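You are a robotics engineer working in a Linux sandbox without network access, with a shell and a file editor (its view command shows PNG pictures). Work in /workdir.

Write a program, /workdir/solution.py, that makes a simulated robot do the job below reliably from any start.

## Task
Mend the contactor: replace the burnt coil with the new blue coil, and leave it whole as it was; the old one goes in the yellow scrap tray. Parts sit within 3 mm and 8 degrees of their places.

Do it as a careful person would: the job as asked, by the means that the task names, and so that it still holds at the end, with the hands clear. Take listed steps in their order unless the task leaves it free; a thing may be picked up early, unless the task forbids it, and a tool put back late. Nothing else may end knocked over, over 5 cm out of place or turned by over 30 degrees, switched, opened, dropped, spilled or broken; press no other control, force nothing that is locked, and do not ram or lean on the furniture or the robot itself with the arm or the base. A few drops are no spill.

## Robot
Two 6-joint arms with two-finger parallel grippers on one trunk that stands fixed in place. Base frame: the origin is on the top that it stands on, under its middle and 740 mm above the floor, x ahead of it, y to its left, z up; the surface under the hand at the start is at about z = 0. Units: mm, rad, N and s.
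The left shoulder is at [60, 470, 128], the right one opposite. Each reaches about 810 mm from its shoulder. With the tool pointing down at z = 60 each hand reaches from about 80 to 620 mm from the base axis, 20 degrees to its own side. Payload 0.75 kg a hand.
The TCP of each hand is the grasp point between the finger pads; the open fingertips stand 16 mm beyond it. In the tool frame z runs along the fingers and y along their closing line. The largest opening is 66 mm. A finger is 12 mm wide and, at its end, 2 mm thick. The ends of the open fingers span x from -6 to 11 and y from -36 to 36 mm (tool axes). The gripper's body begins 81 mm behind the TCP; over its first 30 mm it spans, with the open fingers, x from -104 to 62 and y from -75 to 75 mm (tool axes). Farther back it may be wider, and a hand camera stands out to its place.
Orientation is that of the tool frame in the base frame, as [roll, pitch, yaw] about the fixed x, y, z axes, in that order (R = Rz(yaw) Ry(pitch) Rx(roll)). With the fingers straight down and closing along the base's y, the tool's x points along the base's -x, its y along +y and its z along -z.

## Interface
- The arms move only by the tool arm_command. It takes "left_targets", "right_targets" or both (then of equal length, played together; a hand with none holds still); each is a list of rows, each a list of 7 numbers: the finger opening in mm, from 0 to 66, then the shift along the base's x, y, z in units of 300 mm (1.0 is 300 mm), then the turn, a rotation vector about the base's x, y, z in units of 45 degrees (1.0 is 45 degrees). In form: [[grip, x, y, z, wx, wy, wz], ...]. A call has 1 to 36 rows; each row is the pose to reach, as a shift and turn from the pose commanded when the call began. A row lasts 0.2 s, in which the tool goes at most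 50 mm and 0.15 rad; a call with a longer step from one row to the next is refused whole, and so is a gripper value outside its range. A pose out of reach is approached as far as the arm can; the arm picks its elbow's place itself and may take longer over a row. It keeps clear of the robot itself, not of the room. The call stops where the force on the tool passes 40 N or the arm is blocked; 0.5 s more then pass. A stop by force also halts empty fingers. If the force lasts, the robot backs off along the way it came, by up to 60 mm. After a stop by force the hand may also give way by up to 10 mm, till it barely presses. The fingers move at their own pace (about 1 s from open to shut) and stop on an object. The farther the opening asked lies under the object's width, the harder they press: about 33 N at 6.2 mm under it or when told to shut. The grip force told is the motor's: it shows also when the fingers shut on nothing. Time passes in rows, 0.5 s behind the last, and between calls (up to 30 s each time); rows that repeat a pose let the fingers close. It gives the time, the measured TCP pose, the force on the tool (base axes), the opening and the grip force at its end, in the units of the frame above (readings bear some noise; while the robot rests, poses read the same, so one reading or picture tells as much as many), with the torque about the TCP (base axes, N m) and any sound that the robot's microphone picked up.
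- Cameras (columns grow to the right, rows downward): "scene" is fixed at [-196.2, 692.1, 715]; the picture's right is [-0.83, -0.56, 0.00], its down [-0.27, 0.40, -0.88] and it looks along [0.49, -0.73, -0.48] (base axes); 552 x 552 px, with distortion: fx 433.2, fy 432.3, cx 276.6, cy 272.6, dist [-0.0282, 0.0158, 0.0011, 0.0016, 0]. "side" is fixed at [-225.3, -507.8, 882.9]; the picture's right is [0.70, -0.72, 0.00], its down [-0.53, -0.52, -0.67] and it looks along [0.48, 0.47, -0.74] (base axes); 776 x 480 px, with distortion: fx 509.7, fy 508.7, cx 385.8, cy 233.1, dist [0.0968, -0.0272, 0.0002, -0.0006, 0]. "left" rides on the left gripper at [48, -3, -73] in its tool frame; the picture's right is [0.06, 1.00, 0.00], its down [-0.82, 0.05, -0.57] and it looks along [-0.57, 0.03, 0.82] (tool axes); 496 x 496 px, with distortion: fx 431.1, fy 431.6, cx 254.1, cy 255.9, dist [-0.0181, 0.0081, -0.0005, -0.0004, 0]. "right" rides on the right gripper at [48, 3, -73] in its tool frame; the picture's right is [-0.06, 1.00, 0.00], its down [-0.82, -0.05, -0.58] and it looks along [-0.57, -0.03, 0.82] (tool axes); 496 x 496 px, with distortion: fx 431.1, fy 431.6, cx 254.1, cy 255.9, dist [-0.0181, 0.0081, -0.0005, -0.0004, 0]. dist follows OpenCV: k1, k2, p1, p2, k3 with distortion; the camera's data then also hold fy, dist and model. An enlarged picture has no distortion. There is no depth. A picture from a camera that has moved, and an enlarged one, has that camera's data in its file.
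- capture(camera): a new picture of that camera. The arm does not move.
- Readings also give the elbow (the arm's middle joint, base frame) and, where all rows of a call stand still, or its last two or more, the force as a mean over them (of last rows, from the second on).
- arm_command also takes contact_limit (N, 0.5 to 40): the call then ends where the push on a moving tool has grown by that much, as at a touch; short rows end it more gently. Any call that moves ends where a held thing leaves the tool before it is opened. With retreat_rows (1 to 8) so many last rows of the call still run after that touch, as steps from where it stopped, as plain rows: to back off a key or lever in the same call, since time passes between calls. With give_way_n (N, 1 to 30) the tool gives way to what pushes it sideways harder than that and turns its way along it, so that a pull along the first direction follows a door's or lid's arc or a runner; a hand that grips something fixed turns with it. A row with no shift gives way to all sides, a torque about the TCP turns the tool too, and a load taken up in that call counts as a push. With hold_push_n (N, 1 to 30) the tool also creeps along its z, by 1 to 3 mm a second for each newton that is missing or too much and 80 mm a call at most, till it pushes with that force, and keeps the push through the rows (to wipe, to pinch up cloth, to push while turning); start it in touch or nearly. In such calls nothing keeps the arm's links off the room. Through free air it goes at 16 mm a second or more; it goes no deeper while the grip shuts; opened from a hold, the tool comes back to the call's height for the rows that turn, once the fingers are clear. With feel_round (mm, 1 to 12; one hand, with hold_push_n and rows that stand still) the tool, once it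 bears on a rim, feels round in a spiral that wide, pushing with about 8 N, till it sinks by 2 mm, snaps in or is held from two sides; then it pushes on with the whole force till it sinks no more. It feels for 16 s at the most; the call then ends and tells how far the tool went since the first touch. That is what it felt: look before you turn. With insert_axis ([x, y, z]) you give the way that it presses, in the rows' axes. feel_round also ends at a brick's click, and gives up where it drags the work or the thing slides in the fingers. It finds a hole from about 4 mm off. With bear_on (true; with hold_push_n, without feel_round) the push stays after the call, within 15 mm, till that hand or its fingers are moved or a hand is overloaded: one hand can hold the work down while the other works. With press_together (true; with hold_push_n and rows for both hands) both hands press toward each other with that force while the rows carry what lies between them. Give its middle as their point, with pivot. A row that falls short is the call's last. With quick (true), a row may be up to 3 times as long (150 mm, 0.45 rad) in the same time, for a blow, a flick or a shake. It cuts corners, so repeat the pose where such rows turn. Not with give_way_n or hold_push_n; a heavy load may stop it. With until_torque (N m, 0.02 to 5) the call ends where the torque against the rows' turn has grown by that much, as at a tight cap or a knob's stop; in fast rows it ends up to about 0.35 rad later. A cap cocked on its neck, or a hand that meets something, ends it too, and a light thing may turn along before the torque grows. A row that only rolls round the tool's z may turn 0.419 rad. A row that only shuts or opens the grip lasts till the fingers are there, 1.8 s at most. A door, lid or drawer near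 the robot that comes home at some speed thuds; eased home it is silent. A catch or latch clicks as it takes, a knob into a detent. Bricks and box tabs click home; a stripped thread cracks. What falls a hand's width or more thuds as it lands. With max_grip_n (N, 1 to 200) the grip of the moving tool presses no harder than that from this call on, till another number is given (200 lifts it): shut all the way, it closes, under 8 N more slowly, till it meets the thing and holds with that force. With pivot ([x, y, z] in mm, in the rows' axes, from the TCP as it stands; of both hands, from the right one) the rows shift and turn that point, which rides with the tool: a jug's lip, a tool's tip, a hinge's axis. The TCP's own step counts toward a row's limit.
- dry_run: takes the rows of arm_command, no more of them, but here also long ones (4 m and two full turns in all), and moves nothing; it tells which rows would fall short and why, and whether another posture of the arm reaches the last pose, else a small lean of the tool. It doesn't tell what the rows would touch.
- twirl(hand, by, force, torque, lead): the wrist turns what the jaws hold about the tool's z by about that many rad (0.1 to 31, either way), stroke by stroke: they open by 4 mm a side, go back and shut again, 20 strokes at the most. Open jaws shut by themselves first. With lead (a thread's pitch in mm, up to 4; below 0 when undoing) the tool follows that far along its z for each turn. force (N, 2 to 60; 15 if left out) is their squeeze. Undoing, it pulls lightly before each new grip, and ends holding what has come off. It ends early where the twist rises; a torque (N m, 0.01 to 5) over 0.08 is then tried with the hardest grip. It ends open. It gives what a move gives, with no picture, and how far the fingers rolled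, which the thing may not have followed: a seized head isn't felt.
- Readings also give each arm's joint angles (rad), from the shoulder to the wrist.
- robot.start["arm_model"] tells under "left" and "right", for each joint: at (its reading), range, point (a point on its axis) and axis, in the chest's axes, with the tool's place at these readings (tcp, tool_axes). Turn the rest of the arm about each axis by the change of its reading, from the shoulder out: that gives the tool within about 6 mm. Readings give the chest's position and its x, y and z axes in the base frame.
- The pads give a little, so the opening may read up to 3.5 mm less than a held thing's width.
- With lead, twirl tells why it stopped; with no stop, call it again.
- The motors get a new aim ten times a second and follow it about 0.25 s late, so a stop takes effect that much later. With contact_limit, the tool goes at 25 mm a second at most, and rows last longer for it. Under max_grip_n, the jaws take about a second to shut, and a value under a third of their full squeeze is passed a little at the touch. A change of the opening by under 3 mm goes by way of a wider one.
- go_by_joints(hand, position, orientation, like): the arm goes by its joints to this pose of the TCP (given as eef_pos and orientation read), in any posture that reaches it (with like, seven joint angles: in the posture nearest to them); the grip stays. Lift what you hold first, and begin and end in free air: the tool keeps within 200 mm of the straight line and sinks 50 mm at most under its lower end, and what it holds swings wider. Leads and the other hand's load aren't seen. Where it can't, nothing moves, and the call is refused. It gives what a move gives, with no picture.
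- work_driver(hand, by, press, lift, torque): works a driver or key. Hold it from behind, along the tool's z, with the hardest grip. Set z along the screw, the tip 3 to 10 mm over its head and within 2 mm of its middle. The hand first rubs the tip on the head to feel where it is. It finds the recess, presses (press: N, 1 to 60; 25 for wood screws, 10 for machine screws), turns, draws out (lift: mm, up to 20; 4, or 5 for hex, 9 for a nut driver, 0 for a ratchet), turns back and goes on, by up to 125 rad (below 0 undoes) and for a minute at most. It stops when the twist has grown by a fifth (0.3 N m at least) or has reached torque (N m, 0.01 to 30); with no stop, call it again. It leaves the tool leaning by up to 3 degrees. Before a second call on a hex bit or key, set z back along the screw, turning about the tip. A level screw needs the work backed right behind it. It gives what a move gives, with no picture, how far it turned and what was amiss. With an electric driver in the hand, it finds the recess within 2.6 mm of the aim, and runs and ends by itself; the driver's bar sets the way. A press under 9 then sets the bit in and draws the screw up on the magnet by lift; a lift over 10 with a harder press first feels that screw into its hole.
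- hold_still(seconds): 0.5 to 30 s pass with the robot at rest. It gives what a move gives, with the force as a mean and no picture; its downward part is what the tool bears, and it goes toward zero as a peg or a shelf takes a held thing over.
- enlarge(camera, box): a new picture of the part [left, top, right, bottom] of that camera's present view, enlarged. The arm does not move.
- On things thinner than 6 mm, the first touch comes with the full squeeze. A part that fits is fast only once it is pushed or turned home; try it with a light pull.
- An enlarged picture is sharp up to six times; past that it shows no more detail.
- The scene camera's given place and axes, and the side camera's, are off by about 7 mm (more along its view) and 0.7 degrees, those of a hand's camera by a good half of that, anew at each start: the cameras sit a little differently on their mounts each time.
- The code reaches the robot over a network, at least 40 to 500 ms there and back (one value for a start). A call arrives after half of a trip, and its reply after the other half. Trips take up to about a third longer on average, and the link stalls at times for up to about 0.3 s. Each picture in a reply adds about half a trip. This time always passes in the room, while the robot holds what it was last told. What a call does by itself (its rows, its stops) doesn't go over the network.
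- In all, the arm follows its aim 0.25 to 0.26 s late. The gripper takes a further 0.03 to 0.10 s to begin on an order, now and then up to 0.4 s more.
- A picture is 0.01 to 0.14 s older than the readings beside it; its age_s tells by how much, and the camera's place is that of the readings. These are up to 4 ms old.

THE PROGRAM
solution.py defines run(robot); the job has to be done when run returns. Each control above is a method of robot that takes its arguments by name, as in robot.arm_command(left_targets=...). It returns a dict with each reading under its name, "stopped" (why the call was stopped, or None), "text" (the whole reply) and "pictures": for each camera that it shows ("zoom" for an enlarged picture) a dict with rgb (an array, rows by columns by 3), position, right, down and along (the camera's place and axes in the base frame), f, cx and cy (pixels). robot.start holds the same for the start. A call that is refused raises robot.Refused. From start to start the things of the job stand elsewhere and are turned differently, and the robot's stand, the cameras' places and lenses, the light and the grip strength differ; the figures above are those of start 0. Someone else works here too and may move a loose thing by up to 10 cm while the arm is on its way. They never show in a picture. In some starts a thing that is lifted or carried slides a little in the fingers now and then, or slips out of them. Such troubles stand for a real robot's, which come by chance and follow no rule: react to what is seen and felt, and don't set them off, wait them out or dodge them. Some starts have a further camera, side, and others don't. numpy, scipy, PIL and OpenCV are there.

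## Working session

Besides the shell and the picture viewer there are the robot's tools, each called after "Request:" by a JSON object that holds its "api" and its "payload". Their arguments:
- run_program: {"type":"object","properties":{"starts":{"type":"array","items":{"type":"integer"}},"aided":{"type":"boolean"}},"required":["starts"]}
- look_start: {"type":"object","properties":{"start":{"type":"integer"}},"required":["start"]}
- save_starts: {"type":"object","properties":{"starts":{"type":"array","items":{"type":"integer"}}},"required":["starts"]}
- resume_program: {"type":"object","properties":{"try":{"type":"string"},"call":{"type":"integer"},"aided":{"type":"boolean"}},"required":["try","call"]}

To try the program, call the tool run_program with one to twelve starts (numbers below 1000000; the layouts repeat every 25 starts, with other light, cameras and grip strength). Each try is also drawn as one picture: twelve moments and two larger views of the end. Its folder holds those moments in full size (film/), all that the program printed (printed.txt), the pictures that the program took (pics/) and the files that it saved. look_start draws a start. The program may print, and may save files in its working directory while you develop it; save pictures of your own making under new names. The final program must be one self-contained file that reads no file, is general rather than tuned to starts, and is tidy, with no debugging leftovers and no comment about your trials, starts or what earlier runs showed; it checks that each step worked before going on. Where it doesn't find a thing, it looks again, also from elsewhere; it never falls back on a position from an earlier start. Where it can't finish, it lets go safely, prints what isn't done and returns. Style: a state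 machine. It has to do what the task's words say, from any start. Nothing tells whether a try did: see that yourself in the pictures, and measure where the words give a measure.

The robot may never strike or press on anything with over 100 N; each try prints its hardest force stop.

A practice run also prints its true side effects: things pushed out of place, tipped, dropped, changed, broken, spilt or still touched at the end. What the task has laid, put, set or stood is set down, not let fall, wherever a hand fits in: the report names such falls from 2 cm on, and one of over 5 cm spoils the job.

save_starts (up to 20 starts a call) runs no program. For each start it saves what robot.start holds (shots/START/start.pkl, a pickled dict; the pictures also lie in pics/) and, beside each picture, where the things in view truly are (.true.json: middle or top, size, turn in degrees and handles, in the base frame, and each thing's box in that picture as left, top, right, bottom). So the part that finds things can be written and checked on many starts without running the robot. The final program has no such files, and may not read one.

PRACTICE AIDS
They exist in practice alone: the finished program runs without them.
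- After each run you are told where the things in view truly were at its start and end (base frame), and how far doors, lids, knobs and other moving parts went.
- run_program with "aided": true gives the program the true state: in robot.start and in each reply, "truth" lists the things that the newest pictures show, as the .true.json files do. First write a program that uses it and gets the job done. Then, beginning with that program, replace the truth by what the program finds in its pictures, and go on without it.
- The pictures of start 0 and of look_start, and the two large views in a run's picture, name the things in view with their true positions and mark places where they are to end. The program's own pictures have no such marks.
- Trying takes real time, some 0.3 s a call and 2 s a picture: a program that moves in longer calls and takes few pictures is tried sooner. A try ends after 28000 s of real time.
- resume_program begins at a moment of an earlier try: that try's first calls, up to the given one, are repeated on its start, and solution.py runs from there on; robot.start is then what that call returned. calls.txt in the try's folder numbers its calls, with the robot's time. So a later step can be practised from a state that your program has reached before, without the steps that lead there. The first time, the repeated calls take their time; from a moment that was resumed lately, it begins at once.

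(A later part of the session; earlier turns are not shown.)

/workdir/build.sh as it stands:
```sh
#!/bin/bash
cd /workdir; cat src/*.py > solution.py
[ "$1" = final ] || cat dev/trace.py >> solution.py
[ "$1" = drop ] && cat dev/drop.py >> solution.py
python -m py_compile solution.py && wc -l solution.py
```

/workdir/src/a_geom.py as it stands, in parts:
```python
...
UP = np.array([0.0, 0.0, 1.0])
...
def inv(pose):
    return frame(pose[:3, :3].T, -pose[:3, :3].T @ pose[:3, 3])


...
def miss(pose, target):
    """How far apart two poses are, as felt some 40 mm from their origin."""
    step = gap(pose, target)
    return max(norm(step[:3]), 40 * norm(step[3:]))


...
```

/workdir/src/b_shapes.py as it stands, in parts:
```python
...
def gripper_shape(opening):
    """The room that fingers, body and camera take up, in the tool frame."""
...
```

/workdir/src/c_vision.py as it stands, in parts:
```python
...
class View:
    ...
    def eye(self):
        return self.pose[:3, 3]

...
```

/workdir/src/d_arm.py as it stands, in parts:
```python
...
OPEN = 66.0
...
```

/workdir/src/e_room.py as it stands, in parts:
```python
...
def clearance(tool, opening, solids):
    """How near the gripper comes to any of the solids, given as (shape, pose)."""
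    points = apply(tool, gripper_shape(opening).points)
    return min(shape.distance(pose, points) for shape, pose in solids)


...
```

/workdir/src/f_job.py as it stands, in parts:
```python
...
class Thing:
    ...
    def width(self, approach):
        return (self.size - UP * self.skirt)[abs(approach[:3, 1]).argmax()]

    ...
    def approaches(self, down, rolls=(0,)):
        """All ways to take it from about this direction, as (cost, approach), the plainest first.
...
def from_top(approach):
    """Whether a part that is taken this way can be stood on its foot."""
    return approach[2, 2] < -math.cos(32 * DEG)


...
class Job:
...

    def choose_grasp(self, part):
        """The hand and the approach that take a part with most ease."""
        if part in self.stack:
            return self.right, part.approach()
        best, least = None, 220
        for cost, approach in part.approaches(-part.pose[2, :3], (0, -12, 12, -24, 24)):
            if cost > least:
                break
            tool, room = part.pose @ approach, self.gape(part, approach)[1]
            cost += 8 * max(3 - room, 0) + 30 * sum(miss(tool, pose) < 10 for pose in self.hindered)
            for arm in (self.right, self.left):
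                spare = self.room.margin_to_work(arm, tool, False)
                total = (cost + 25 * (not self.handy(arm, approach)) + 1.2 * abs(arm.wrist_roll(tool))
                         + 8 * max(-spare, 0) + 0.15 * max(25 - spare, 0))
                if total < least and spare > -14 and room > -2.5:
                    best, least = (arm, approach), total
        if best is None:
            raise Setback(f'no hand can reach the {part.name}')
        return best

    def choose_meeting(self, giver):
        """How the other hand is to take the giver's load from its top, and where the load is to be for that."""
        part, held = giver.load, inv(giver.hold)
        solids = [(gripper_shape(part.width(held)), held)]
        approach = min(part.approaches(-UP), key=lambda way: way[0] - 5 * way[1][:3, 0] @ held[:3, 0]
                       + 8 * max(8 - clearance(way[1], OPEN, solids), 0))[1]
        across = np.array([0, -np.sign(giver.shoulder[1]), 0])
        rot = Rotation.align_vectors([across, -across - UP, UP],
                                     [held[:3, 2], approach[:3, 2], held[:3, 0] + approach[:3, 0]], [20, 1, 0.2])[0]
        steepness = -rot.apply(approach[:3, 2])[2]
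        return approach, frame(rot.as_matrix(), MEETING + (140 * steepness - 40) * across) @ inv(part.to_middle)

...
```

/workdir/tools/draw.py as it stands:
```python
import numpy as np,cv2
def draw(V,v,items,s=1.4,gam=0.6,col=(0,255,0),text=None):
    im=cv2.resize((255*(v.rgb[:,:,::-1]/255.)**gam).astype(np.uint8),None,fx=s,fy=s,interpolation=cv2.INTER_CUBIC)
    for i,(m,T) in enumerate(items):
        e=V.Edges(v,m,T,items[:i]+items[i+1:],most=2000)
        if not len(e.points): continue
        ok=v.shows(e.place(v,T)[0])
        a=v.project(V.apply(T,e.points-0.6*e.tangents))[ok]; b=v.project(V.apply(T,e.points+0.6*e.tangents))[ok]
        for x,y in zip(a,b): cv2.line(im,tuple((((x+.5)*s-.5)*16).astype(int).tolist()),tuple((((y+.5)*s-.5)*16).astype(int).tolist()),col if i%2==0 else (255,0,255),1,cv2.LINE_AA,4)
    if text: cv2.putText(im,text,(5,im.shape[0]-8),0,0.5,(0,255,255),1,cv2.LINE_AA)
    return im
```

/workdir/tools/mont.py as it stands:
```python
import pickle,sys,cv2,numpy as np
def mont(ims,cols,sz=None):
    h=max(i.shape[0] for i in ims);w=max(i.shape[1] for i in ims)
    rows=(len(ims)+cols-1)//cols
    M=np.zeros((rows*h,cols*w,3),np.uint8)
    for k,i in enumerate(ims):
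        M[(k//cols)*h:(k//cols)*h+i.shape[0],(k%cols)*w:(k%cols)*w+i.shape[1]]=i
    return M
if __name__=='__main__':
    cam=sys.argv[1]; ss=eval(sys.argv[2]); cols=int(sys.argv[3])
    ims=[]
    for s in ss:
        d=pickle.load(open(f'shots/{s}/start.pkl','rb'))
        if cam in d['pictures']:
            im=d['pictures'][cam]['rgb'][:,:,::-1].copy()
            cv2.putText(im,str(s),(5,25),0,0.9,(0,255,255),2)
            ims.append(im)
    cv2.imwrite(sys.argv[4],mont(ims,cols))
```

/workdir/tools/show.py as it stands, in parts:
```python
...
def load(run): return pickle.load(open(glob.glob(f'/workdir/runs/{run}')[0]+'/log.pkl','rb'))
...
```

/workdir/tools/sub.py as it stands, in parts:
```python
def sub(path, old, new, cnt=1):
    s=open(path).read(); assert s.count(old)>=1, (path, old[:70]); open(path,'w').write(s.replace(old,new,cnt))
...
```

View /workdir/view/a.png

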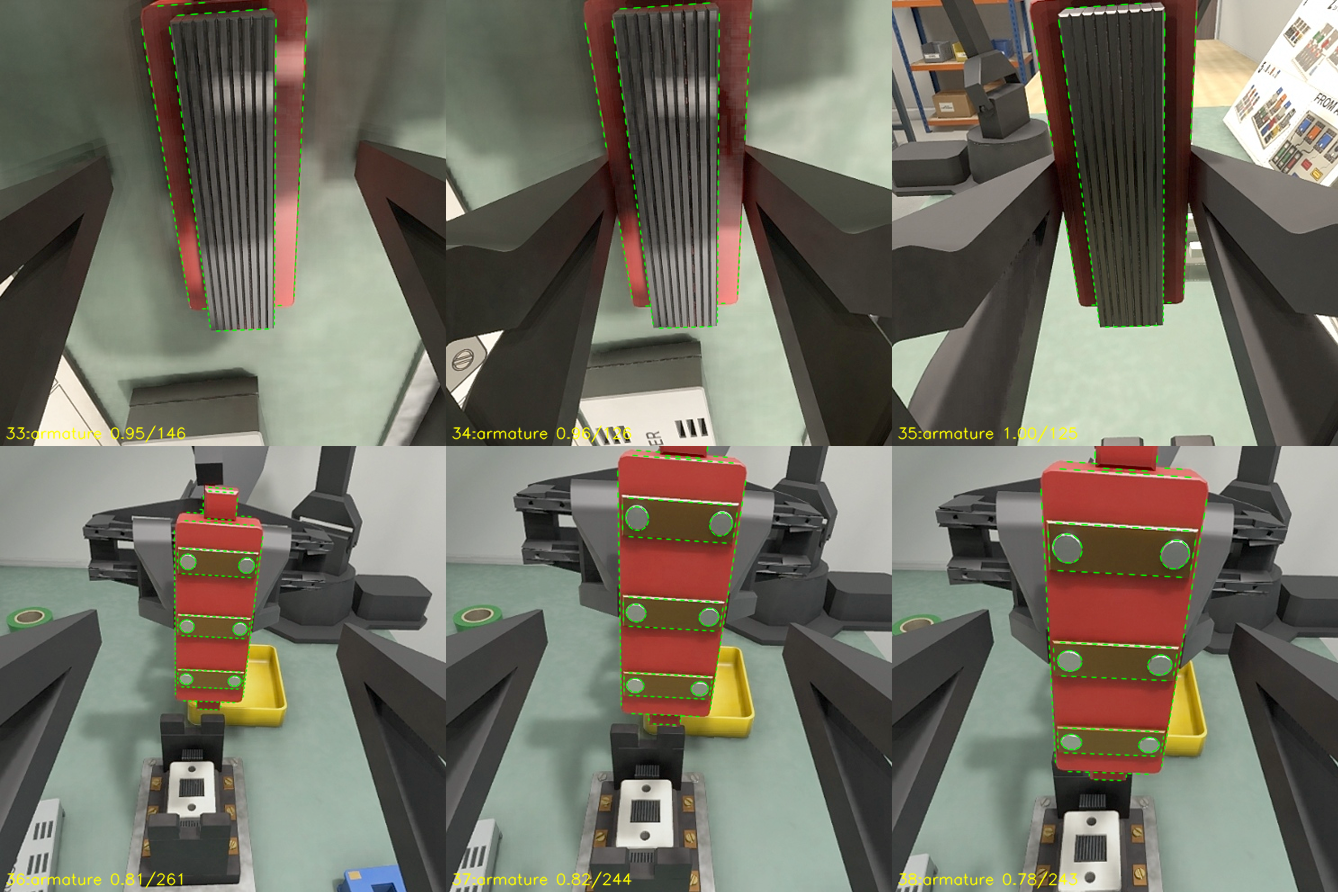

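```bash
cd /workdir && cat tools/sub.py && cat tools/lib.py | head -40 && cat tools/snap.py
```

```text
def sub(path, old, new, cnt=1):
    s=open(path).read(); assert s.count(old)>=1, (path, old[:70]); open(path,'w').write(s.replace(old,new,cnt))
def between(path, start, end, new):
    s=open(path).read(); i=s.index(start); j=s.index(end,i) if end else len(s); open(path,'w').write(s[:i]+new+s[j:])
A,B,C,D,E,F=[f'/workdir/src/{n}.py' for n in 'a_geom b_shapes c_vision d_arm e_room f_job'.split()]
import sys,pickle,time,re,glob,json,types
sys.path[:0]=['/workdir/tools']
V=types.ModuleType('V')
for f in sorted(glob.glob('/workdir/src/*.py')): exec(compile(open(f).read(),f,'exec'),V.__dict__)
globals().update({k:v for k,v in V.__dict__.items() if not k.startswith('__')})
from mont import mont
from draw import draw
np.set_printoptions(precision=2,suppress=True,linewidth=200)
def pose(r,h): return frame(Rotation.from_euler('xyz',r[h+'_orientation']).as_matrix(),r[h+'_eef_pos'])
def truths(s):
    T={}
    for f in glob.glob(f'/workdir/shots/{s%25}/pics/*.true.json'):
        for t in json.load(open(f))['things']:
            if 'centre' in t and not ('leaflet' in t['name'] and t['centre'][1]>250): T[t['name']]=t
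    return T
KC=dict(bench=(0,120,0),dark=(60,60,60),pale=(255,255,255),red=(0,0,255),blue=(255,0,0),yellow=(0,255,255))
def kimg(v):
    im=np.zeros(v.rgb.shape,np.uint8); im[:]=(200,0,200)
    for k,c in KC.items(): im[v.kinds()[k]]=c
    im[v.free==0]=0; return im
from show import *
import os
# snap.py RUNGLOB... : replays the finder on the saved snapshots
s0=pickle.load(open('/workdir/shots/0/start.pkl','rb'))
class R: start=s0; Refused=Exception
TN={'arc cover':'grey arc cover','armature':'red armature','retainer':'white coil retainer','burnt coil':'burnt coil','new coil':'new blue coil'}
def setup(L,S):
    j=Job(R()); arm=getattr(j,S['arm']['side']); vars(arm).update(S['arm']); vars(j.room).update(S['room']); j.hand=arm
    for t in j.things: t.pose,t.flat=S['things'][t.name]
    j.stack=[t for n in S['stack'] for t in j.things if t.name==n]
    v=view(L,S['n'],dict(cam=S['cam'],free=S['free'])); return j,arm,v,[t for t in j.things if t.name==S['thing']][0]
def one(a):
    run,k=a; L=load(run); S=L['snaps'][k]; j,arm,v,t=setup(L,S); t0=time.process_time(); log=[]
    lk=j.likely
    def likely(view,thing,fit):
        r=lk(view,thing,fit); log.append((fit.merit,r,fit)); return r
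    j.likely=likely
    ok=j.spot(arm,v,t); c,yaw,tilt=S['truth'].get(TN[t.name],([0,0,0],0,0))
    out=f"{run} v{S['n']} {t.name[:8]:8} true {c} {yaw} {tilt} "
    if ok:
        m=(t.pose@t.to_middle)[:3,3]; d=m-c; ti=tilt_of(t.pose)/DEG
        good=norm(d)<22 and (abs(ti-tilt)<10 or t in (j.retainer,j.burnt) and abs(180-ti-tilt)<10)
        out+=f"{'ok ' if good else 'BAD'} d{np.round(d)} t{ti:.0f}"
        if os.environ.get('G'):
            for a in (j.left,j.right): a.mount=arm.mount
            t1=time.process_time()
            try: a,ap=j.choose_grasp(t); out+=f" [{a.side[0]} y{np.round(ap[:3,1],1)} z{np.round(ap[:3,2],1)} {np.round(ap[:3,3])} {np.round(j.gape(t,ap))} {time.process_time()-t1:.0f}s]"
            except Setback: out+=f' [NO GRASP {time.process_time()-t1:.0f}s]'
    else: out+='none'
    log.sort(key=lambda x:-x[0])
    out+=' |'+' '.join(f"{'+' if r else '-'}{f.support:.2f}/{f.count}" for _,r,f in log[:3])+f' {time.process_time()-t0:.0f}s'
    im=draw(V,v,[(t.shape,t.pose)] if ok else [],1.0,0.75,text=f"{run[:3]}_{run.split('start')[1]} {S['n']} {t.name}")
    return out,im,(not ok or not good)
if __name__=='__main__':
    import multiprocessing as mp, os
    jobs=[]
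    for g in sys.argv[1:]:
        for d in sorted(glob.glob(f'/workdir/runs/{g}*')):
            run=d.split('/')[-1]; jobs+=[(run,k) for k in range(len(load(run).get('snaps',[])))]
    cv2.setNumThreads(1)
    with mp.get_context('spawn').Pool(min(os.cpu_count(),8)) as p: res=p.map(one,jobs,1)
    for r in res: print(r[0])
    bad=[r[1] for r in res if r[2]][:12] or [r[1] for r in res][:8]
    cv2.imwrite('/workdir/view/a.png',mont(bad,4))
```

```bash
cd /workdir/tools && python - <<'E'
from sub import *
sub(F,'''    def choose_grasp(self, part):''','''    def failures(self, part, approach):
        return sum(miss(part.pose @ approach, pose) < 10 for pose in self.hindered)

    def choose_grasp(self, part):''')
sub(F,"30 * sum(miss(tool, pose) < 10 for pose in self.hindered)","30 * self.failures(part, approach)")
sub(F,'''        solids = [(gripper_shape(part.width(held)), held)]
        approach = min(part.approaches(-UP), key=lambda way: way[0] - 5 * way[1][:3, 0] @ held[:3, 0]
                       + 8 * max(8 - clearance(way[1], OPEN, solids), 0))[1]
''','''        solids = [(gripper_shape(part.width(held)), held)]

        def effort(way):
            cost, approach = way
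            room = min(clearance(approach, opening, solids) for opening in (OPEN, part.width(approach)))
            return cost - 5 * approach[:3, 0] @ held[:3, 0] + 8 * max(8 - room, 0) + 30 * self.failures(part, approach)
        approach = min(part.approaches(-UP), key=effort)[1]
''')
E
cat > t12.py <<'E'
from lib import *
s0=pickle.load(open('/workdir/shots/0/start.pkl','rb'))
class R: start=s0; Refused=Exception
j=Job(R())
for part in (j.cover,j.armature,j.new,j.retainer):
    part.pose=np.eye(4)
    for down in ((0,0,1),(0,1,0),(1,0,0)):
        ws=part.approaches(np.array(down,float))
        if not ws or (down==(1,0,0) and part.size[0]>60): continue
        seen=set()
        for c,a in ws[:6]:
            key=tuple(np.round(abs(a[:3,1])))
            if key in seen: continue
            seen.add(key)
            j.right.load,j.right.hold=part,inv(a); t0=time.time()
            ap,m=j.choose_meeting(j.right); sol=[(gripper_shape(part.width(a)),a)]
            print(part.name,down,'giver y',a[:3,1],'at',a[:3,3],'| taker y',ap[:3,1],'z',ap[:3,2],'at',ap[:3,3],'clear %.1f %.1f'%(clearance(ap,OPEN,sol),clearance(ap,part.width(ap),sol)),'top',from_top(ap),'%.1fs'%(time.time()-t0))
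E
OMP_NUM_THREADS=1 python t12.py
```

```text
arc cover (0, 0, 1) giver y [ 0. -1.  0.] at [3. 0. 2.] | taker y [0. 1. 0.] z [ 0.21  0.   -0.98] at [-24.39   0.    23.02] clear 9.8 9.8 top True 0.9s
arc cover (0, 1, 0) giver y [ 0.  0. -1.] at [ -3.  -10.   16.1] | taker y [ 0. -1.  0.] z [-0.21  0.   -0.98] at [38.39  0.   23.02] clear 7.6 8.8 top True 1.1s
armature (0, 0, 1) giver y [ 0. -1.  0.] at [3. 0. 2.] | taker y [0. 1. 0.] z [ 0.21  0.   -0.98] at [-24.39   0.    23.02] clear 9.8 9.8 top True 1.2s
armature (0, 1, 0) giver y [ 0.  0. -1.] at [ -3. -10.  12.] | taker y [ 0. -1.  0.] z [-0.21  0.   -0.98] at [38.39  0.   23.02] clear 7.6 11.1 top True 0.9s
new coil (0, 0, 1) giver y [ 0. -1.  0.] at [ 3.   0.  -2.5] | taker y [-1.  0.  0.] z [ 0.  0. -1.] at [ 0.   3.  28.5] clear 21.9 16.4 top True 0.4s
new coil (0, 1, 0) giver y [1. 0. 0.] at [  0.  -15.5  10. ] | taker y [ 0. -1.  0.] z [ 0.  0. -1.] at [-3.   0.  32.5] clear 5.5 12.8 top True 0.4s
new coil (0, 1, 0) giver y [ 0.  0. -1.] at [ -3.  -15.5  13. ] | taker y [-1.  0.  0.] z [ 0.  0. -1.] at [ 0.   3.  28.5] clear 19.0 13.7 top True 0.4s
new coil (1, 0, 0) giver y [ 0. -1.  0.] at [-15.5   0.   10. ] | taker y [ 0. -1.  0.] z [-0.41  0.   -0.91] at [15.77  0.   29.84] clear 8.2 7.4 top True 0.4s
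new coil (1, 0, 0) giver y [ 0.  0. -1.] at [-15.5   3.   13. ] | taker y [ 0. -1.  0.] z [ 0.  0. -1.] at [-3.   0.  28.5] clear 17.5 10.9 top True 0.4s
retainer (0, 0, 1) giver y [ 0. -1.  0.] at [ 3.   0.  -9.7] | taker y [-1.  0.  0.] z [ 0.  0. -1.] at [ 0.   3.  18.7] clear 20.4 14.9 top True 0.2s
retainer (0, 1, 0) giver y [ 0.  0. -1.] at [ -3.  -14.2   4.5] | taker y [-1.  0.  0.] z [ 0.  0. -1.] at [ 0.   3.  18.7] clear 19.5 13.6 top True 0.2s
retainer (1, 0, 0) giver y [ 0.  0. -1.] at [-14.2   3.    4.5] | taker y [0. 1. 0.] z [ 0.  0. -1.] at [ 3.   0.  18.7] clear 19.5 8.3 top True 0.2s
```

```bash
cd /workdir && ./build.sh
```

```text
1898 solution.py
```

Request:
{"api": "run_program", "payload": {"starts": [49,57,58,59,60,61,62,63,64,65,66,67], "aided": true}}

```text
start 49: the program ran to its end; ended at 397 s after 298 calls; force stops 0; side effects: none; picture: runs/026_start49/film.png
truly, at the start (base frame, mm): new blue coil middle [275.0, 62.0, 13.0], turned -173.0 degrees; white coil retainer middle [250.0, -70.0, 51.0], turned -90.0 degrees; red armature middle [250.0, -70.0, 72.0], turned -90.0 degrees; grey arc cover middle [250.0, -70.0, 90.0], turned -90.0 degrees; burnt coil middle [250.0, -70.0, 33.0], turned -90.0 degrees; scrap tray top [276.0, -241.0, 4.0], turned -78.0 degrees; yellow scrap tray middle [276.0, -241.0, 15.0], turned -78.0 degrees; leaflet middle [533.0, 16.0, 133.0], turned -74.0 degrees; clear fuse cover middle [320.0, 210.0, 18.0], turned -90.0 degrees; green fuse middle [220.0, 225.0, 15.0], turned -90.0 degrees; clear fuse cover middle [320.0, 270.0, 18.0], turned -90.0 degrees; red fuse middle [220.0, 271.0, 15.0], turned -90.0 degrees; green fuse middle [220.0, 317.0, 15.0], turned -90.0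 degrees; clear fuse cover middle [320.0, 330.0, 18.0], turned -90.0 degrees; insulating tape middle [495.0, -400.0, 10.0], turned 90.0 degrees
truly, at the end (base frame, mm): new blue coil middle [251.0, -69.0, 33.0], turned 90.0 degrees; white coil retainer middle [250.0, -70.0, 51.0], turned -90.0 degrees; grey arc cover middle [250.0, -70.0, 90.0], turned -90.0 degrees; burnt coil middle [280.0, -242.0, 17.0], turned -109.0 degrees; scrap tray top [276.0, -241.0, 4.0], turned -78.0 degrees; clear fuse cover middle [320.0, 330.0, 18.0], turned -90.0 degrees; green fuse middle [220.0, 317.0, 15.0], turned -90.0 degrees; clear fuse cover middle [320.0, 270.0, 18.0], turned -90.0 degrees; red fuse middle [220.0, 271.0, 15.0], turned -90.0 degrees; yellow scrap tray middle [276.0, -241.0, 15.0], turned -78.0 degrees; insulating tape middle [495.0, -400.0, 10.0], turned 90.0 degrees; clear fuse cover middle [320.0, 210.0, 18.0], turned -90.0 degrees; green fuse middle [220.0, 225.0, 15.0], turned -90.0 degrees; leaflet middle [554.0, 510.0, 133.0], turned -90.0 degrees; marker pen middle [595.0, -470.0, 9.0], turned 115.0 degrees
GRASP: the fingers do not get to the new coil
GRASP: the arc cover is no longer under the hand
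The contactor is mended and the burnt coil lies in the scrap tray.

start 57: the program ran to its end; ended at 569 s after 376 calls; force stops 2, the hardest at 40 N; side effects: none; picture: runs/026_start57/film.png
truly, at the start (base frame, mm): new blue coil middle [223.0, 127.0, 13.0], turned -9.0 degrees; white coil retainer middle [250.0, -20.0, 51.0], turned -90.0 degrees; grey arc cover middle [250.0, -20.0, 90.0], turned -90.0 degrees; burnt coil middle [250.0, -20.0, 33.0], turned -90.0 degrees; scrap tray top [126.0, -187.0, 4.0], turned -89.0 degrees; clear fuse cover middle [320.0, 260.0, 18.0], turned -90.0 degrees; green fuse middle [220.0, 275.0, 15.0], turned -90.0 degrees; clear fuse cover middle [320.0, 320.0, 18.0], turned -90.0 degrees; yellow scrap tray middle [126.0, -187.0, 15.0], turned -89.0 degrees; red fuse middle [220.0, 321.0, 15.0], turned -90.0 degrees; leaflet middle [561.0, -37.0, 133.0], turned -101.0 degrees; clear fuse cover middle [320.0, 380.0, 18.0], turned -90.0 degrees; insulating tape middle [495.0, -350.0, 10.0], turned 90.0 degrees; green fuse middle [220.0, 367.0, 15.0], turned -90.0 degrees; marker pen middle [595.0, -420.0, 9.0], turned 115.0 degrees
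truly, at the end (base frame, mm): new blue coil middle [250.0, -20.0, 33.0], turned -90.0 degrees; white coil retainer middle [251.0, -19.0, 51.0], turned -90.0 degrees; grey arc cover middle [250.0, -20.0, 90.0], turned -90.0 degrees; burnt coil middle [130.0, -17.0, 22.0], turned -85.0 degrees; scrap tray top [159.0, 21.0, 16.0], turned -85.0 degrees; clear fuse cover middle [320.0, 380.0, 18.0], turned -90.0 degrees; clear fuse cover middle [320.0, 320.0, 18.0], turned -90.0 degrees; green fuse middle [220.0, 367.0, 15.0], turned -90.0 degrees; red fuse middle [220.0, 321.0, 15.0], turned -90.0 degrees; clear fuse cover middle [320.0, 260.0, 18.0], turned -90.0 degrees; green fuse middle [220.0, 275.0, 15.0], turned -90.0 degrees; insulating tape middle [495.0, -350.0, 10.0], turned 90.0 degrees; leaflet middle [554.0, 560.0, 133.0], turned -90.0 degrees; marker pen middle [595.0, -420.0, 9.0], turned 115.0 degrees
FIT: the armature does not go in
OFFER: the right arm was stopped: stopped in row 4 (right hand): the force on the tool passed its limit at 40 N (the readings are from after the stop); the commanded pose is now the measured one
OFFER: the right arm was stopped: stopped in row 2 (right hand): the force on the tool passed its limit at 40 N (the readings are from after the stop); the commanded pose is now the measured one
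OFFER: the armature slipped out of the fingers
GRASP: the fingers do not get to the arc cover
The contactor is mended and the burnt coil lies in the scrap tray.

start 58: the program ran to its end; ended at 387 s after 293 calls; force stops 0; side effects: none; picture: runs/026_start58/film.png
truly, at the start (base frame, mm): new blue coil middle [113.0, -33.0, 13.0], turned 64.0 degrees; white coil retainer middle [250.0, -70.0, 51.0], turned -90.0 degrees; red armature middle [250.0, -70.0, 72.0], turned -90.0 degrees; grey arc cover middle [250.0, -70.0, 90.0], turned -90.0 degrees; burnt coil middle [250.0, -70.0, 33.0], turned -90.0 degrees; scrap tray top [329.0, -310.0, 4.0], turned -56.0 degrees; clear fuse cover middle [320.0, 330.0, 18.0], turned -90.0 degrees; yellow scrap tray middle [329.0, -310.0, 15.0], turned -56.0 degrees; leaflet middle [554.0, 510.0, 133.0], turned -90.0 degrees; green fuse middle [220.0, 317.0, 15.0], turned -90.0 degrees; clear fuse cover middle [320.0, 270.0, 18.0], turned -90.0 degrees; red fuse middle [220.0, 271.0, 15.0], turned -90.0 degrees; clear fuse cover middle [320.0, 210.0, 18.0], turned -90.0 degrees; green fuse middle [220.0, 225.0, 15.0], turned -90.0 degrees; insulating tape middle [495.0, -400.0, 10.0], turned 90.0 degrees
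truly, at the end (base frame, mm): new blue coil middle [250.0, -70.0, 33.0], turned -90.0 degrees; white coil retainer middle [251.0, -69.0, 51.0], turned -90.0 degrees; red armature middle [250.0, -69.0, 72.0], turned -90.0 degrees; grey arc cover middle [250.0, -70.0, 90.0], turned -90.0 degrees; burnt coil middle [330.0, -311.0, 17.0], turned -116.0 degrees; scrap tray top [329.0, -310.0, 4.0], turned -56.0 degrees; clear fuse cover middle [320.0, 330.0, 18.0], turned -90.0 degrees; yellow scrap tray middle [329.0, -310.0, 15.0], turned -56.0 degrees; green fuse middle [220.0, 317.0, 15.0], turned -90.0 degrees; clear fuse cover middle [320.0, 270.0, 18.0], turned -90.0 degrees; red fuse middle [220.0, 271.0, 15.0], turned -90.0 degrees; clear fuse cover middle [320.0, 210.0, 18.0], turned -90.0 degrees; green fuse middle [220.0, 225.0, 15.0], turned -90.0 degrees; insulating tape middle [495.0, -400.0, 10.0], turned 90.0 degrees; leaflet middle [554.0, 510.0, 133.0], turned -90.0 degrees; marker pen middle [595.0, -470.0, 9.0], turned 115.0 degrees
The contactor is mended and the burnt coil lies in the scrap tray.

start 59: the program ran to its end; ended at 409 s after 264 calls; force stops 0; side effects: none; picture: runs/026_start59/film.png
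truly, at the start (base frame, mm): new blue coil middle [62.0, 114.0, 13.0], turned -61.0 degrees; white coil retainer middle [250.0, -70.0, 51.0], turned -90.0 degrees; red armature middle [250.0, -70.0, 72.0], turned -90.0 degrees; grey arc cover middle [250.0, -70.0, 90.0], turned -90.0 degrees; burnt coil middle [250.0, -70.0, 33.0], turned -90.0 degrees; scrap tray top [189.0, -265.0, 4.0], turned -95.0 degrees; leaflet middle [554.0, 510.0, 133.0], turned -90.0 degrees; clear fuse cover middle [320.0, 330.0, 18.0], turned -90.0 degrees; yellow scrap tray middle [189.0, -265.0, 15.0], turned -95.0 degrees; clear fuse cover middle [320.0, 270.0, 18.0], turned -90.0 degrees; insulating tape middle [495.0, -400.0, 10.0], turned 90.0 degrees; green fuse middle [220.0, 317.0, 15.0], turned -90.0 degrees; red fuse middle [220.0, 271.0, 15.0], turned -90.0 degrees; clear fuse cover middle [320.0, 210.0, 18.0], turned -90.0 degrees; leaflet middle [543.0, -34.0, 133.0], turned -107.0 degrees; marker pen middle [595.0, -470.0, 9.0], turned 115.0 degrees
truly, at the end (base frame, mm): new blue coil middle [250.0, -70.0, 33.0], turned -90.0 degrees; white coil retainer middle [249.0, -70.0, 51.0], turned -90.0 degrees; red armature middle [250.0, -71.0, 72.0], turned -90.0 degrees; grey arc cover middle [250.0, -70.0, 90.0], turned -90.0 degrees; burnt coil middle [189.0, -266.0, 17.0], turned -95.0 degrees; scrap tray top [189.0, -265.0, 4.0], turned -95.0 degrees; clear fuse cover middle [320.0, 330.0, 18.0], turned -90.0 degrees; clear fuse cover middle [320.0, 270.0, 18.0], turned -90.0 degrees; green fuse middle [220.0, 317.0, 15.0], turned -90.0 degrees; red fuse middle [220.0, 271.0, 15.0], turned -90.0 degrees; clear fuse cover middle [320.0, 210.0, 18.0], turned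 -90.0 degrees; insulating tape middle [495.0, -400.0, 10.0], turned 90.0 degrees; leaflet middle [554.0, 510.0, 133.0], turned -90.0 degrees; yellow scrap tray middle [189.0, -265.0, 15.0], turned -95.0 degrees; marker pen middle [595.0, -470.0, 9.0], turned 115.0 degrees
The contactor is mended and the burnt coil lies in the scrap tray.

start 60: the program ran to its end; ended at 423 s after 287 calls; force stops 0; side effects: none; picture: runs/026_start60/film.png
truly, at the start (base frame, mm): new blue coil middle [244.0, 84.0, 13.0], turned 85.0 degrees; white coil retainer middle [250.0, -70.0, 51.0], turned -90.0 degrees; grey arc cover middle [250.0, -70.0, 90.0], turned -90.0 degrees; burnt coil middle [250.0, -70.0, 33.0], turned -90.0 degrees; scrap tray top [192.0, -307.0, 4.0], turned -118.0 degrees; leaflet middle [497.0, -72.0, 133.0], turned -91.0 degrees; clear fuse cover middle [320.0, 210.0, 18.0], turned -90.0 degrees; green fuse middle [220.0, 225.0, 15.0], turned -90.0 degrees; yellow scrap tray middle [192.0, -307.0, 15.0], turned -118.0 degrees; clear fuse cover middle [320.0, 270.0, 18.0], turned -90.0 degrees; red fuse middle [220.0, 271.0, 15.0], turned -90.0 degrees; green fuse middle [220.0, 317.0, 15.0], turned -90.0 degrees; insulating tape middle [495.0, -400.0, 10.0], turned 90.0 degrees; clear fuse cover middle [320.0, 330.0, 18.0], turned -90.0 degrees
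truly, at the end (base frame, mm): new blue coil middle [250.0, -70.0, 33.0], turned 90.0 degrees; white coil retainer middle [251.0, -69.0, 51.0], turned -90.0 degrees; red armature middle [250.0, -70.0, 72.0], turned -90.0 degrees; grey arc cover middle [250.0, -70.0, 90.0], turned -90.0 degrees; burnt coil middle [190.0, -309.0, 17.0], turned -117.0 degrees; scrap tray top [192.0, -307.0, 4.0], turned -118.0 degrees; clear fuse cover middle [320.0, 330.0, 18.0], turned -90.0 degrees; green fuse middle [220.0, 317.0, 15.0], turned -90.0 degrees; clear fuse cover middle [320.0, 270.0, 18.0], turned -90.0 degrees; yellow scrap tray middle [192.0, -307.0, 15.0], turned -118.0 degrees; red fuse middle [220.0, 271.0, 15.0], turned -90.0 degrees; insulating tape middle [495.0, -400.0, 10.0], turned 90.0 degrees; clear fuse cover middle [320.0, 210.0, 18.0], turned -90.0 degrees; leaflet middle [554.0, 510.0, 133.0], turned -90.0 degrees; green fuse middle [220.0, 225.0, 15.0], turned -90.0 degrees; marker pen middle [595.0, -470.0, 9.0], turned 115.0 degrees
The contactor is mended and the burnt coil lies in the scrap tray.

start 61: the program ran to its end; ended at 352 s after 268 calls; force stops 0; side effects: none; picture: runs/026_start61/film.png
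truly, at the start (base frame, mm): new blue coil middle [130.0, -122.0, 13.0], turned 72.0 degrees; white coil retainer middle [250.0, -70.0, 51.0], turned -90.0 degrees; red armature middle [250.0, -70.0, 72.0], turned -90.0 degrees; grey arc cover middle [250.0, -70.0, 90.0], turned -90.0 degrees; burnt coil middle [250.0, -70.0, 33.0], turned -90.0 degrees; scrap tray top [310.0, -315.0, 4.0], turned -89.0 degrees; leaflet middle [554.0, 510.0, 133.0], turned -90.0 degrees; yellow scrap tray middle [310.0, -315.0, 15.0], turned -89.0 degrees; clear fuse cover middle [320.0, 330.0, 18.0], turned -90.0 degrees; clear fuse cover middle [320.0, 270.0, 18.0], turned -90.0 degrees; insulating tape middle [495.0, -400.0, 10.0], turned 90.0 degrees; green fuse middle [220.0, 317.0, 15.0], turned -90.0 degrees; red fuse middle [220.0, 271.0, 15.0], turned -90.0 degrees; clear fuse cover middle [320.0, 210.0, 18.0], turned -90.0 degrees; green fuse middle [220.0, 225.0, 15.0], turned -90.0 degrees; marker pen middle [595.0, -470.0, 9.0], turned 115.0 degrees
truly, at the end (base frame, mm): new blue coil middle [250.0, -69.0, 33.0], turned 90.0 degrees; white coil retainer middle [250.0, -69.0, 51.0], turned -90.0 degrees; red armature middle [251.0, -68.0, 72.0], turned -90.0 degrees; grey arc cover middle [250.0, -70.0, 90.0], turned -90.0 degrees; burnt coil middle [310.0, -315.0, 17.0], turned -119.0 degrees; scrap tray top [310.0, -315.0, 4.0], turned -89.0 degrees; clear fuse cover middle [320.0, 330.0, 18.0], turned -90.0 degrees; yellow scrap tray middle [310.0, -315.0, 15.0], turned -89.0 degrees; green fuse middle [220.0, 317.0, 15.0], turned -90.0 degrees; clear fuse cover middle [320.0, 270.0, 18.0], turned -90.0 degrees; red fuse middle [220.0, 271.0, 15.0],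 turned -90.0 degrees; clear fuse cover middle [320.0, 210.0, 18.0], turned -90.0 degrees; green fuse middle [220.0, 225.0, 15.0], turned -90.0 degrees; insulating tape middle [495.0, -400.0, 10.0], turned 90.0 degrees; leaflet middle [554.0, 510.0, 133.0], turned -90.0 degrees; marker pen middle [595.0, -470.0, 9.0], turned 115.0 degrees
GRASP: the armature is no longer under the hand
The contactor is mended and the burnt coil lies in the scrap tray.

start 62: the program ran to its end; ended at 381 s after 271 calls; force stops 0; side effects: none; picture: runs/026_start62/film.png
truly, at the start (base frame, mm): new blue coil middle [358.0, -85.0, 13.0], turned 78.0 degrees; white coil retainer middle [250.0, -20.0, 51.0], turned -90.0 degrees; grey arc cover middle [250.0, -20.0, 90.0], turned -90.0 degrees; burnt coil middle [250.0, -20.0, 33.0], turned -90.0 degrees; scrap tray top [204.0, -217.0, 4.0], turned -90.0 degrees; leaflet middle [523.0, -55.0, 133.0], turned -84.0 degrees; clear fuse cover middle [320.0, 260.0, 18.0], turned -90.0 degrees; yellow scrap tray middle [204.0, -217.0, 15.0], turned -90.0 degrees; green fuse middle [220.0, 275.0, 15.0], turned -90.0 degrees; clear fuse cover middle [320.0, 320.0, 18.0], turned -90.0 degrees; red fuse middle [220.0, 321.0, 15.0], turned -90.0 degrees; insulating tape middle [495.0, -350.0, 10.0], turned 90.0 degrees; clear fuse cover middle [320.0, 380.0, 18.0], turned -90.0 degrees; green fuse middle [220.0, 367.0, 15.0], turned -90.0 degrees
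truly, at the end (base frame, mm): new blue coil middle [250.0, -20.0, 33.0], turned 91.0 degrees; white coil retainer middle [250.0, -19.0, 51.0], turned -90.0 degrees; red armature middle [250.0, -19.0, 72.0], turned -90.0 degrees; grey arc cover middle [250.0, -20.0, 90.0], turned -90.0 degrees; burnt coil middle [204.0, -217.0, 17.0], turned -90.0 degrees; scrap tray top [204.0, -217.0, 4.0], turned -90.0 degrees; clear fuse cover middle [320.0, 380.0, 18.0], turned -90.0 degrees; clear fuse cover middle [320.0, 320.0, 18.0], turned -90.0 degrees; green fuse middle [220.0, 367.0, 15.0], turned -90.0 degrees; red fuse middle [220.0, 321.0, 15.0], turned -90.0 degrees; clear fuse cover middle [320.0, 260.0, 18.0], turned -90.0 degrees; green fuse middle [220.0, 275.0, 15.0], turned -90.0 degrees; insulating tape middle [495.0, -350.0, 10.0], turned 90.0 degrees; yellow scrap tray middle [204.0, -217.0, 15.0], turned -90.0 degrees; leaflet middle [554.0, 560.0, 133.0], turned -90.0 degrees; marker pen middle [595.0, -420.0, 9.0], turned 115.0 degrees
GRASP: the fingers do not get to the armature
The contactor is mended and the burnt coil lies in the scrap tray.

start 63: the program ran to its end; ended at 324 s after 263 calls; force stops 0; side effects: none; picture: runs/026_start63/film.png
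truly, at the start (base frame, mm): new blue coil middle [101.0, -61.0, 13.0], turned 16.0 degrees; white coil retainer middle [250.0, -70.0, 51.0], turned -90.0 degrees; red armature middle [250.0, -70.0, 72.0], turned -90.0 degrees; grey arc cover middle [250.0, -70.0, 90.0], turned -90.0 degrees; burnt coil middle [250.0, -70.0, 33.0], turned -90.0 degrees; scrap tray top [267.0, -281.0, 4.0], turned -124.0 degrees; clear fuse cover middle [320.0, 330.0, 18.0], turned -90.0 degrees; yellow scrap tray middle [267.0, -281.0, 15.0], turned -124.0 degrees; leaflet middle [554.0, 510.0, 133.0], turned -90.0 degrees; green fuse middle [220.0, 317.0, 15.0], turned -90.0 degrees; clear fuse cover middle [320.0, 270.0, 18.0], turned -90.0 degrees; red fuse middle [220.0, 271.0, 15.0], turned -90.0 degrees; clear fuse cover middle [320.0, 210.0, 18.0], turned -90.0 degrees; green fuse middle [220.0, 225.0, 15.0], turned -90.0 degrees; insulating tape middle [495.0, -400.0, 10.0], turned 90.0 degrees; leaflet middle [536.0, -116.0, 133.0], turned -87.0 degrees
truly, at the end (base frame, mm): new blue coil middle [251.0, -69.0, 33.0], turned 90.0 degrees; white coil retainer middle [251.0, -70.0, 51.0], turned -90.0 degrees; red armature middle [250.0, -70.0, 72.0], turned -90.0 degrees; grey arc cover middle [250.0, -70.0, 90.0], turned -90.0 degrees; burnt coil middle [267.0, -282.0, 17.0], turned -123.0 degrees; scrap tray top [267.0, -281.0, 4.0], turned -124.0 degrees; clear fuse cover middle [320.0, 330.0, 18.0], turned -90.0 degrees; green fuse middle [220.0, 317.0, 15.0], turned -90.0 degrees; clear fuse cover middle [320.0, 270.0, 18.0], turned -90.0 degrees; yellow scrap tray middle [267.0, -281.0, 15.0], turned -124.0 degrees; red fuse middle [220.0, 271.0, 15.0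], turned -90.0 degrees; clear fuse cover middle [320.0, 210.0, 18.0], turned -90.0 degrees; insulating tape middle [495.0, -400.0, 10.0], turned 90.0 degrees; green fuse middle [220.0, 225.0, 15.0], turned -90.0 degrees; leaflet middle [554.0, 510.0, 133.0], turned -90.0 degrees; marker pen middle [595.0, -470.0, 9.0], turned 115.0 degrees
The contactor is mended and the burnt coil lies in the scrap tray.

start 64: the program ran to its end; ended at 417 s after 318 calls; force stops 0; side effects: none; picture: runs/026_start64/film.png
truly, at the start (base frame, mm): new blue coil middle [283.0, 56.0, 13.0], turned -98.0 degrees; white coil retainer middle [250.0, -70.0, 51.0], turned -90.0 degrees; red armature middle [250.0, -70.0, 72.0], turned -90.0 degrees; grey arc cover middle [250.0, -70.0, 90.0], turned -90.0 degrees; burnt coil middle [250.0, -70.0, 33.0], turned -90.0 degrees; yellow scrap tray middle [186.0, -313.0, 15.0], turned -56.0 degrees; leaflet middle [502.0, -63.0, 133.0], turned -75.0 degrees; clear fuse cover middle [320.0, 210.0, 18.0], turned -90.0 degrees; insulating tape middle [495.0, -400.0, 10.0], turned 90.0 degrees; green fuse middle [220.0, 225.0, 15.0], turned -90.0 degrees; clear fuse cover middle [320.0, 270.0, 18.0], turned -90.0 degrees; red fuse middle [220.0, 271.0, 15.0], turned -90.0 degrees; green fuse middle [220.0, 317.0, 15.0], turned -90.0 degrees; marker pen middle [595.0, -470.0, 9.0], turned 115.0 degrees; clear fuse cover middle [320.0, 330.0, 18.0], turned -90.0 degrees
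truly, at the end (base frame, mm): new blue coil middle [250.0, -69.0, 33.0], turned -90.0 degrees; white coil retainer middle [250.0, -70.0, 51.0], turned -90.0 degrees; red armature middle [251.0, -70.0, 72.0], turned -90.0 degrees; grey arc cover middle [250.0, -70.0, 90.0], turned -90.0 degrees; burnt coil middle [186.0, -315.0, 17.0], turned -115.0 degrees; scrap tray top [186.0, -313.0, 4.0], turned -56.0 degrees; clear fuse cover middle [320.0, 330.0, 18.0], turned -90.0 degrees; green fuse middle [220.0, 317.0, 15.0], turned -90.0 degrees; clear fuse cover middle [320.0, 270.0, 18.0], turned -90.0 degrees; red fuse middle [220.0, 271.0, 15.0], turned -90.0 degrees; yellow scrap tray middle [186.0, -313.0, 15.0], turned -56.0 degrees; insulating tape middle [495.0, -400.0, 10.0], turned 90.0 degrees; clear fuse cover middle [320.0, 210.0, 18.0], turned -90.0 degrees; green fuse middle [220.0, 225.0, 15.0], turned -90.0 degrees; leaflet middle [554.0, 510.0, 133.0], turned -90.0 degrees; marker pen middle [595.0, -470.0, 9.0], turned 115.0 degrees
GRASP: the fingers do not get to the retainer
The contactor is mended and the burnt coil lies in the scrap tray.

start 65: the program ran to its end; ended at 342 s after 220 calls; force stops 0; side effects: none; picture: runs/026_start65/film.png
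truly, at the start (base frame, mm): new blue coil middle [152.0, 4.0, 13.0], turned -86.0 degrees; white coil retainer middle [250.0, -70.0, 51.0], turned -90.0 degrees; red armature middle [250.0, -70.0, 72.0], turned -90.0 degrees; grey arc cover middle [250.0, -70.0, 90.0], turned -90.0 degrees; burnt coil middle [250.0, -70.0, 33.0], turned -90.0 degrees; scrap tray top [267.0, -311.0, 4.0], turned -102.0 degrees; leaflet middle [554.0, 510.0, 133.0], turned -90.0 degrees; insulating tape middle [495.0, -400.0, 10.0], turned 90.0 degrees; yellow scrap tray middle [267.0, -311.0, 15.0], turned -102.0 degrees; clear fuse cover middle [320.0, 330.0, 18.0], turned -90.0 degrees; clear fuse cover middle [320.0, 270.0, 18.0], turned -90.0 degrees; green fuse middle [220.0, 317.0, 15.0], turned -90.0 degrees; marker pen middle [595.0, -470.0, 9.0], turned 115.0 degrees; red fuse middle [220.0, 271.0, 15.0], turned -90.0 degrees; clear fuse cover middle [320.0, 210.0, 18.0], turned -90.0 degrees; leaflet middle [546.0, -47.0, 133.0], turned -91.0 degrees
truly, at the end (base frame, mm): new blue coil middle [250.0, -70.0, 33.0], turned -90.0 degrees; white coil retainer middle [251.0, -70.0, 51.0], turned -90.0 degrees; red armature middle [251.0, -69.0, 72.0], turned -90.0 degrees; grey arc cover middle [250.0, -70.0, 90.0], turned -90.0 degrees; burnt coil middle [268.0, -310.0, 17.0], turned -102.0 degrees; scrap tray top [267.0, -311.0, 4.0], turned -102.0 degrees; clear fuse cover middle [320.0, 330.0, 18.0], turned -90.0 degrees; yellow scrap tray middle [267.0, -311.0, 15.0], turned -102.0 degrees; green fuse middle [220.0, 317.0, 15.0], turned -90.0 degrees; clear fuse cover middle [320.0, 270.0, 18.0], turned -90.0 degrees; red fuse middle [220.0, 271.0, 15.0],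 turned -90.0 degrees; clear fuse cover middle [320.0, 210.0, 18.0], turned -90.0 degrees; insulating tape middle [495.0, -400.0, 10.0], turned 90.0 degrees; green fuse middle [220.0, 225.0, 15.0], turned -90.0 degrees; leaflet middle [554.0, 510.0, 133.0], turned -90.0 degrees; marker pen middle [595.0, -470.0, 9.0], turned 115.0 degrees
The contactor is mended and the burnt coil lies in the scrap tray.

start 66: the program ran to its end; ended at 447 s after 259 calls; force stops 0; side effects: none; picture: runs/026_start66/film.png
truly, at the start (base frame, mm): new blue coil middle [148.0, -111.0, 13.0], turned 143.0 degrees; white coil retainer middle [250.0, -120.0, 51.0], turned -90.0 degrees; red armature middle [250.0, -120.0, 72.0], turned -90.0 degrees; grey arc cover middle [250.0, -120.0, 90.0], turned -90.0 degrees; burnt coil middle [250.0, -120.0, 33.0], turned -90.0 degrees; scrap tray top [145.0, -253.0, 4.0], turned -123.0 degrees; leaflet middle [554.0, 460.0, 133.0], turned -90.0 degrees; clear fuse cover middle [320.0, 280.0, 18.0], turned -90.0 degrees; insulating tape middle [495.0, -450.0, 10.0], turned 90.0 degrees; green fuse middle [220.0, 267.0, 15.0], turned -90.0 degrees; clear fuse cover middle [320.0, 220.0, 18.0], turned -90.0 degrees; red fuse middle [220.0, 221.0, 15.0], turned -90.0 degrees; marker pen middle [595.0, -520.0, 9.0], turned 115.0 degrees; green fuse middle [220.0, 175.0, 15.0], turned -90.0 degrees; clear fuse cover middle [320.0, 160.0, 18.0], turned -90.0 degrees; yellow scrap tray middle [145.0, -253.0, 15.0], turned -123.0 degrees
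truly, at the end (base frame, mm): new blue coil middle [251.0, -119.0, 33.0], turned 90.0 degrees; white coil retainer middle [250.0, -119.0, 51.0], turned -90.0 degrees; red armature middle [250.0, -119.0, 72.0], turned -90.0 degrees; grey arc cover middle [250.0, -120.0, 90.0], turned -90.0 degrees; burnt coil middle [145.0, -253.0, 17.0], turned -92.0 degrees; scrap tray top [145.0, -253.0, 4.0], turned -123.0 degrees; clear fuse cover middle [320.0, 280.0, 18.0], turned -90.0 degrees; green fuse middle [220.0, 267.0, 15.0], turned -90.0 degrees; clear fuse cover middle [320.0, 220.0, 18.0], turned -90.0 degrees; leaflet middle [554.0, 460.0, 133.0], turned -90.0 degrees; red fuse middle [220.0, 221.0, 15.0], turned -90.0 degrees; insulating tape middle [495.0, -450.0, 10.0], turned 90.0 degrees; yellow scrap tray middle [145.0, -253.0, 15.0], turned -123.0 degrees; clear fuse cover middle [320.0, 160.0, 18.0], turned -90.0 degrees; green fuse middle [220.0, 175.0, 15.0], turned -90.0 degrees; leaflet middle [543.0, -131.0, 133.0], turned -102.0 degrees
GRASP: the fingers do not get to the armature
The contactor is mended and the burnt coil lies in the scrap tray.

start 67: the program ran to its end; ended at 438 s after 338 calls; force stops 0; side effects: none; picture: runs/026_start67/film.png
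truly, at the start (base frame, mm): new blue coil middle [120.0, 114.0, 13.0], turned 95.0 degrees; white coil retainer middle [250.0, -20.0, 51.0], turned -90.0 degrees; red armature middle [250.0, -20.0, 72.0], turned -90.0 degrees; grey arc cover middle [250.0, -20.0, 90.0], turned -90.0 degrees; burnt coil middle [250.0, -20.0, 33.0], turned -90.0 degrees; scrap tray top [186.0, -230.0, 4.0], turned -56.0 degrees; clear fuse cover middle [320.0, 260.0, 18.0], turned -90.0 degrees; yellow scrap tray middle [186.0, -230.0, 15.0], turned -56.0 degrees; leaflet middle [522.0, -37.0, 133.0], turned -87.0 degrees; green fuse middle [220.0, 275.0, 15.0], turned -90.0 degrees; clear fuse cover middle [320.0, 320.0, 18.0], turned -90.0 degrees; red fuse middle [220.0, 321.0, 15.0], turned -90.0 degrees; clear fuse cover middle [320.0, 380.0, 18.0], turned -90.0 degrees; insulating tape middle [495.0, -350.0, 10.0], turned 90.0 degrees; green fuse middle [220.0, 367.0, 15.0], turned -90.0 degrees; marker pen middle [595.0, -420.0, 9.0], turned 115.0 degrees
truly, at the end (base frame, mm): new blue coil middle [250.0, -20.0, 33.0], turned 90.0 degrees; white coil retainer middle [249.0, -20.0, 51.0], turned -90.0 degrees; red armature middle [250.0, -19.0, 72.0], turned -90.0 degrees; grey arc cover middle [250.0, -20.0, 90.0], turned -90.0 degrees; burnt coil middle [186.0, -228.0, 17.0], turned -86.0 degrees; scrap tray top [186.0, -230.0, 4.0], turned -56.0 degrees; clear fuse cover middle [320.0, 380.0, 18.0], turned -90.0 degrees; clear fuse cover middle [320.0, 320.0, 18.0], turned -90.0 degrees; green fuse middle [220.0, 367.0, 15.0], turned -90.0 degrees; red fuse middle [220.0, 321.0, 15.0], turned -90.0 degrees; clear fuse cover middle [320.0, 260.0, 18.0], turned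 -90.0 degrees; green fuse middle [220.0, 275.0, 15.0], turned -90.0 degrees; insulating tape middle [495.0, -350.0, 10.0], turned 90.0 degrees; yellow scrap tray middle [186.0, -230.0, 15.0], turned -56.0 degrees; leaflet middle [554.0, 560.0, 133.0], turned -90.0 degrees; marker pen middle [595.0, -420.0, 9.0], turned 115.0 degrees
GRASP: the fingers do not get to the arc cover
The contactor is mended and the burnt coil lies in the scrap tray.
```

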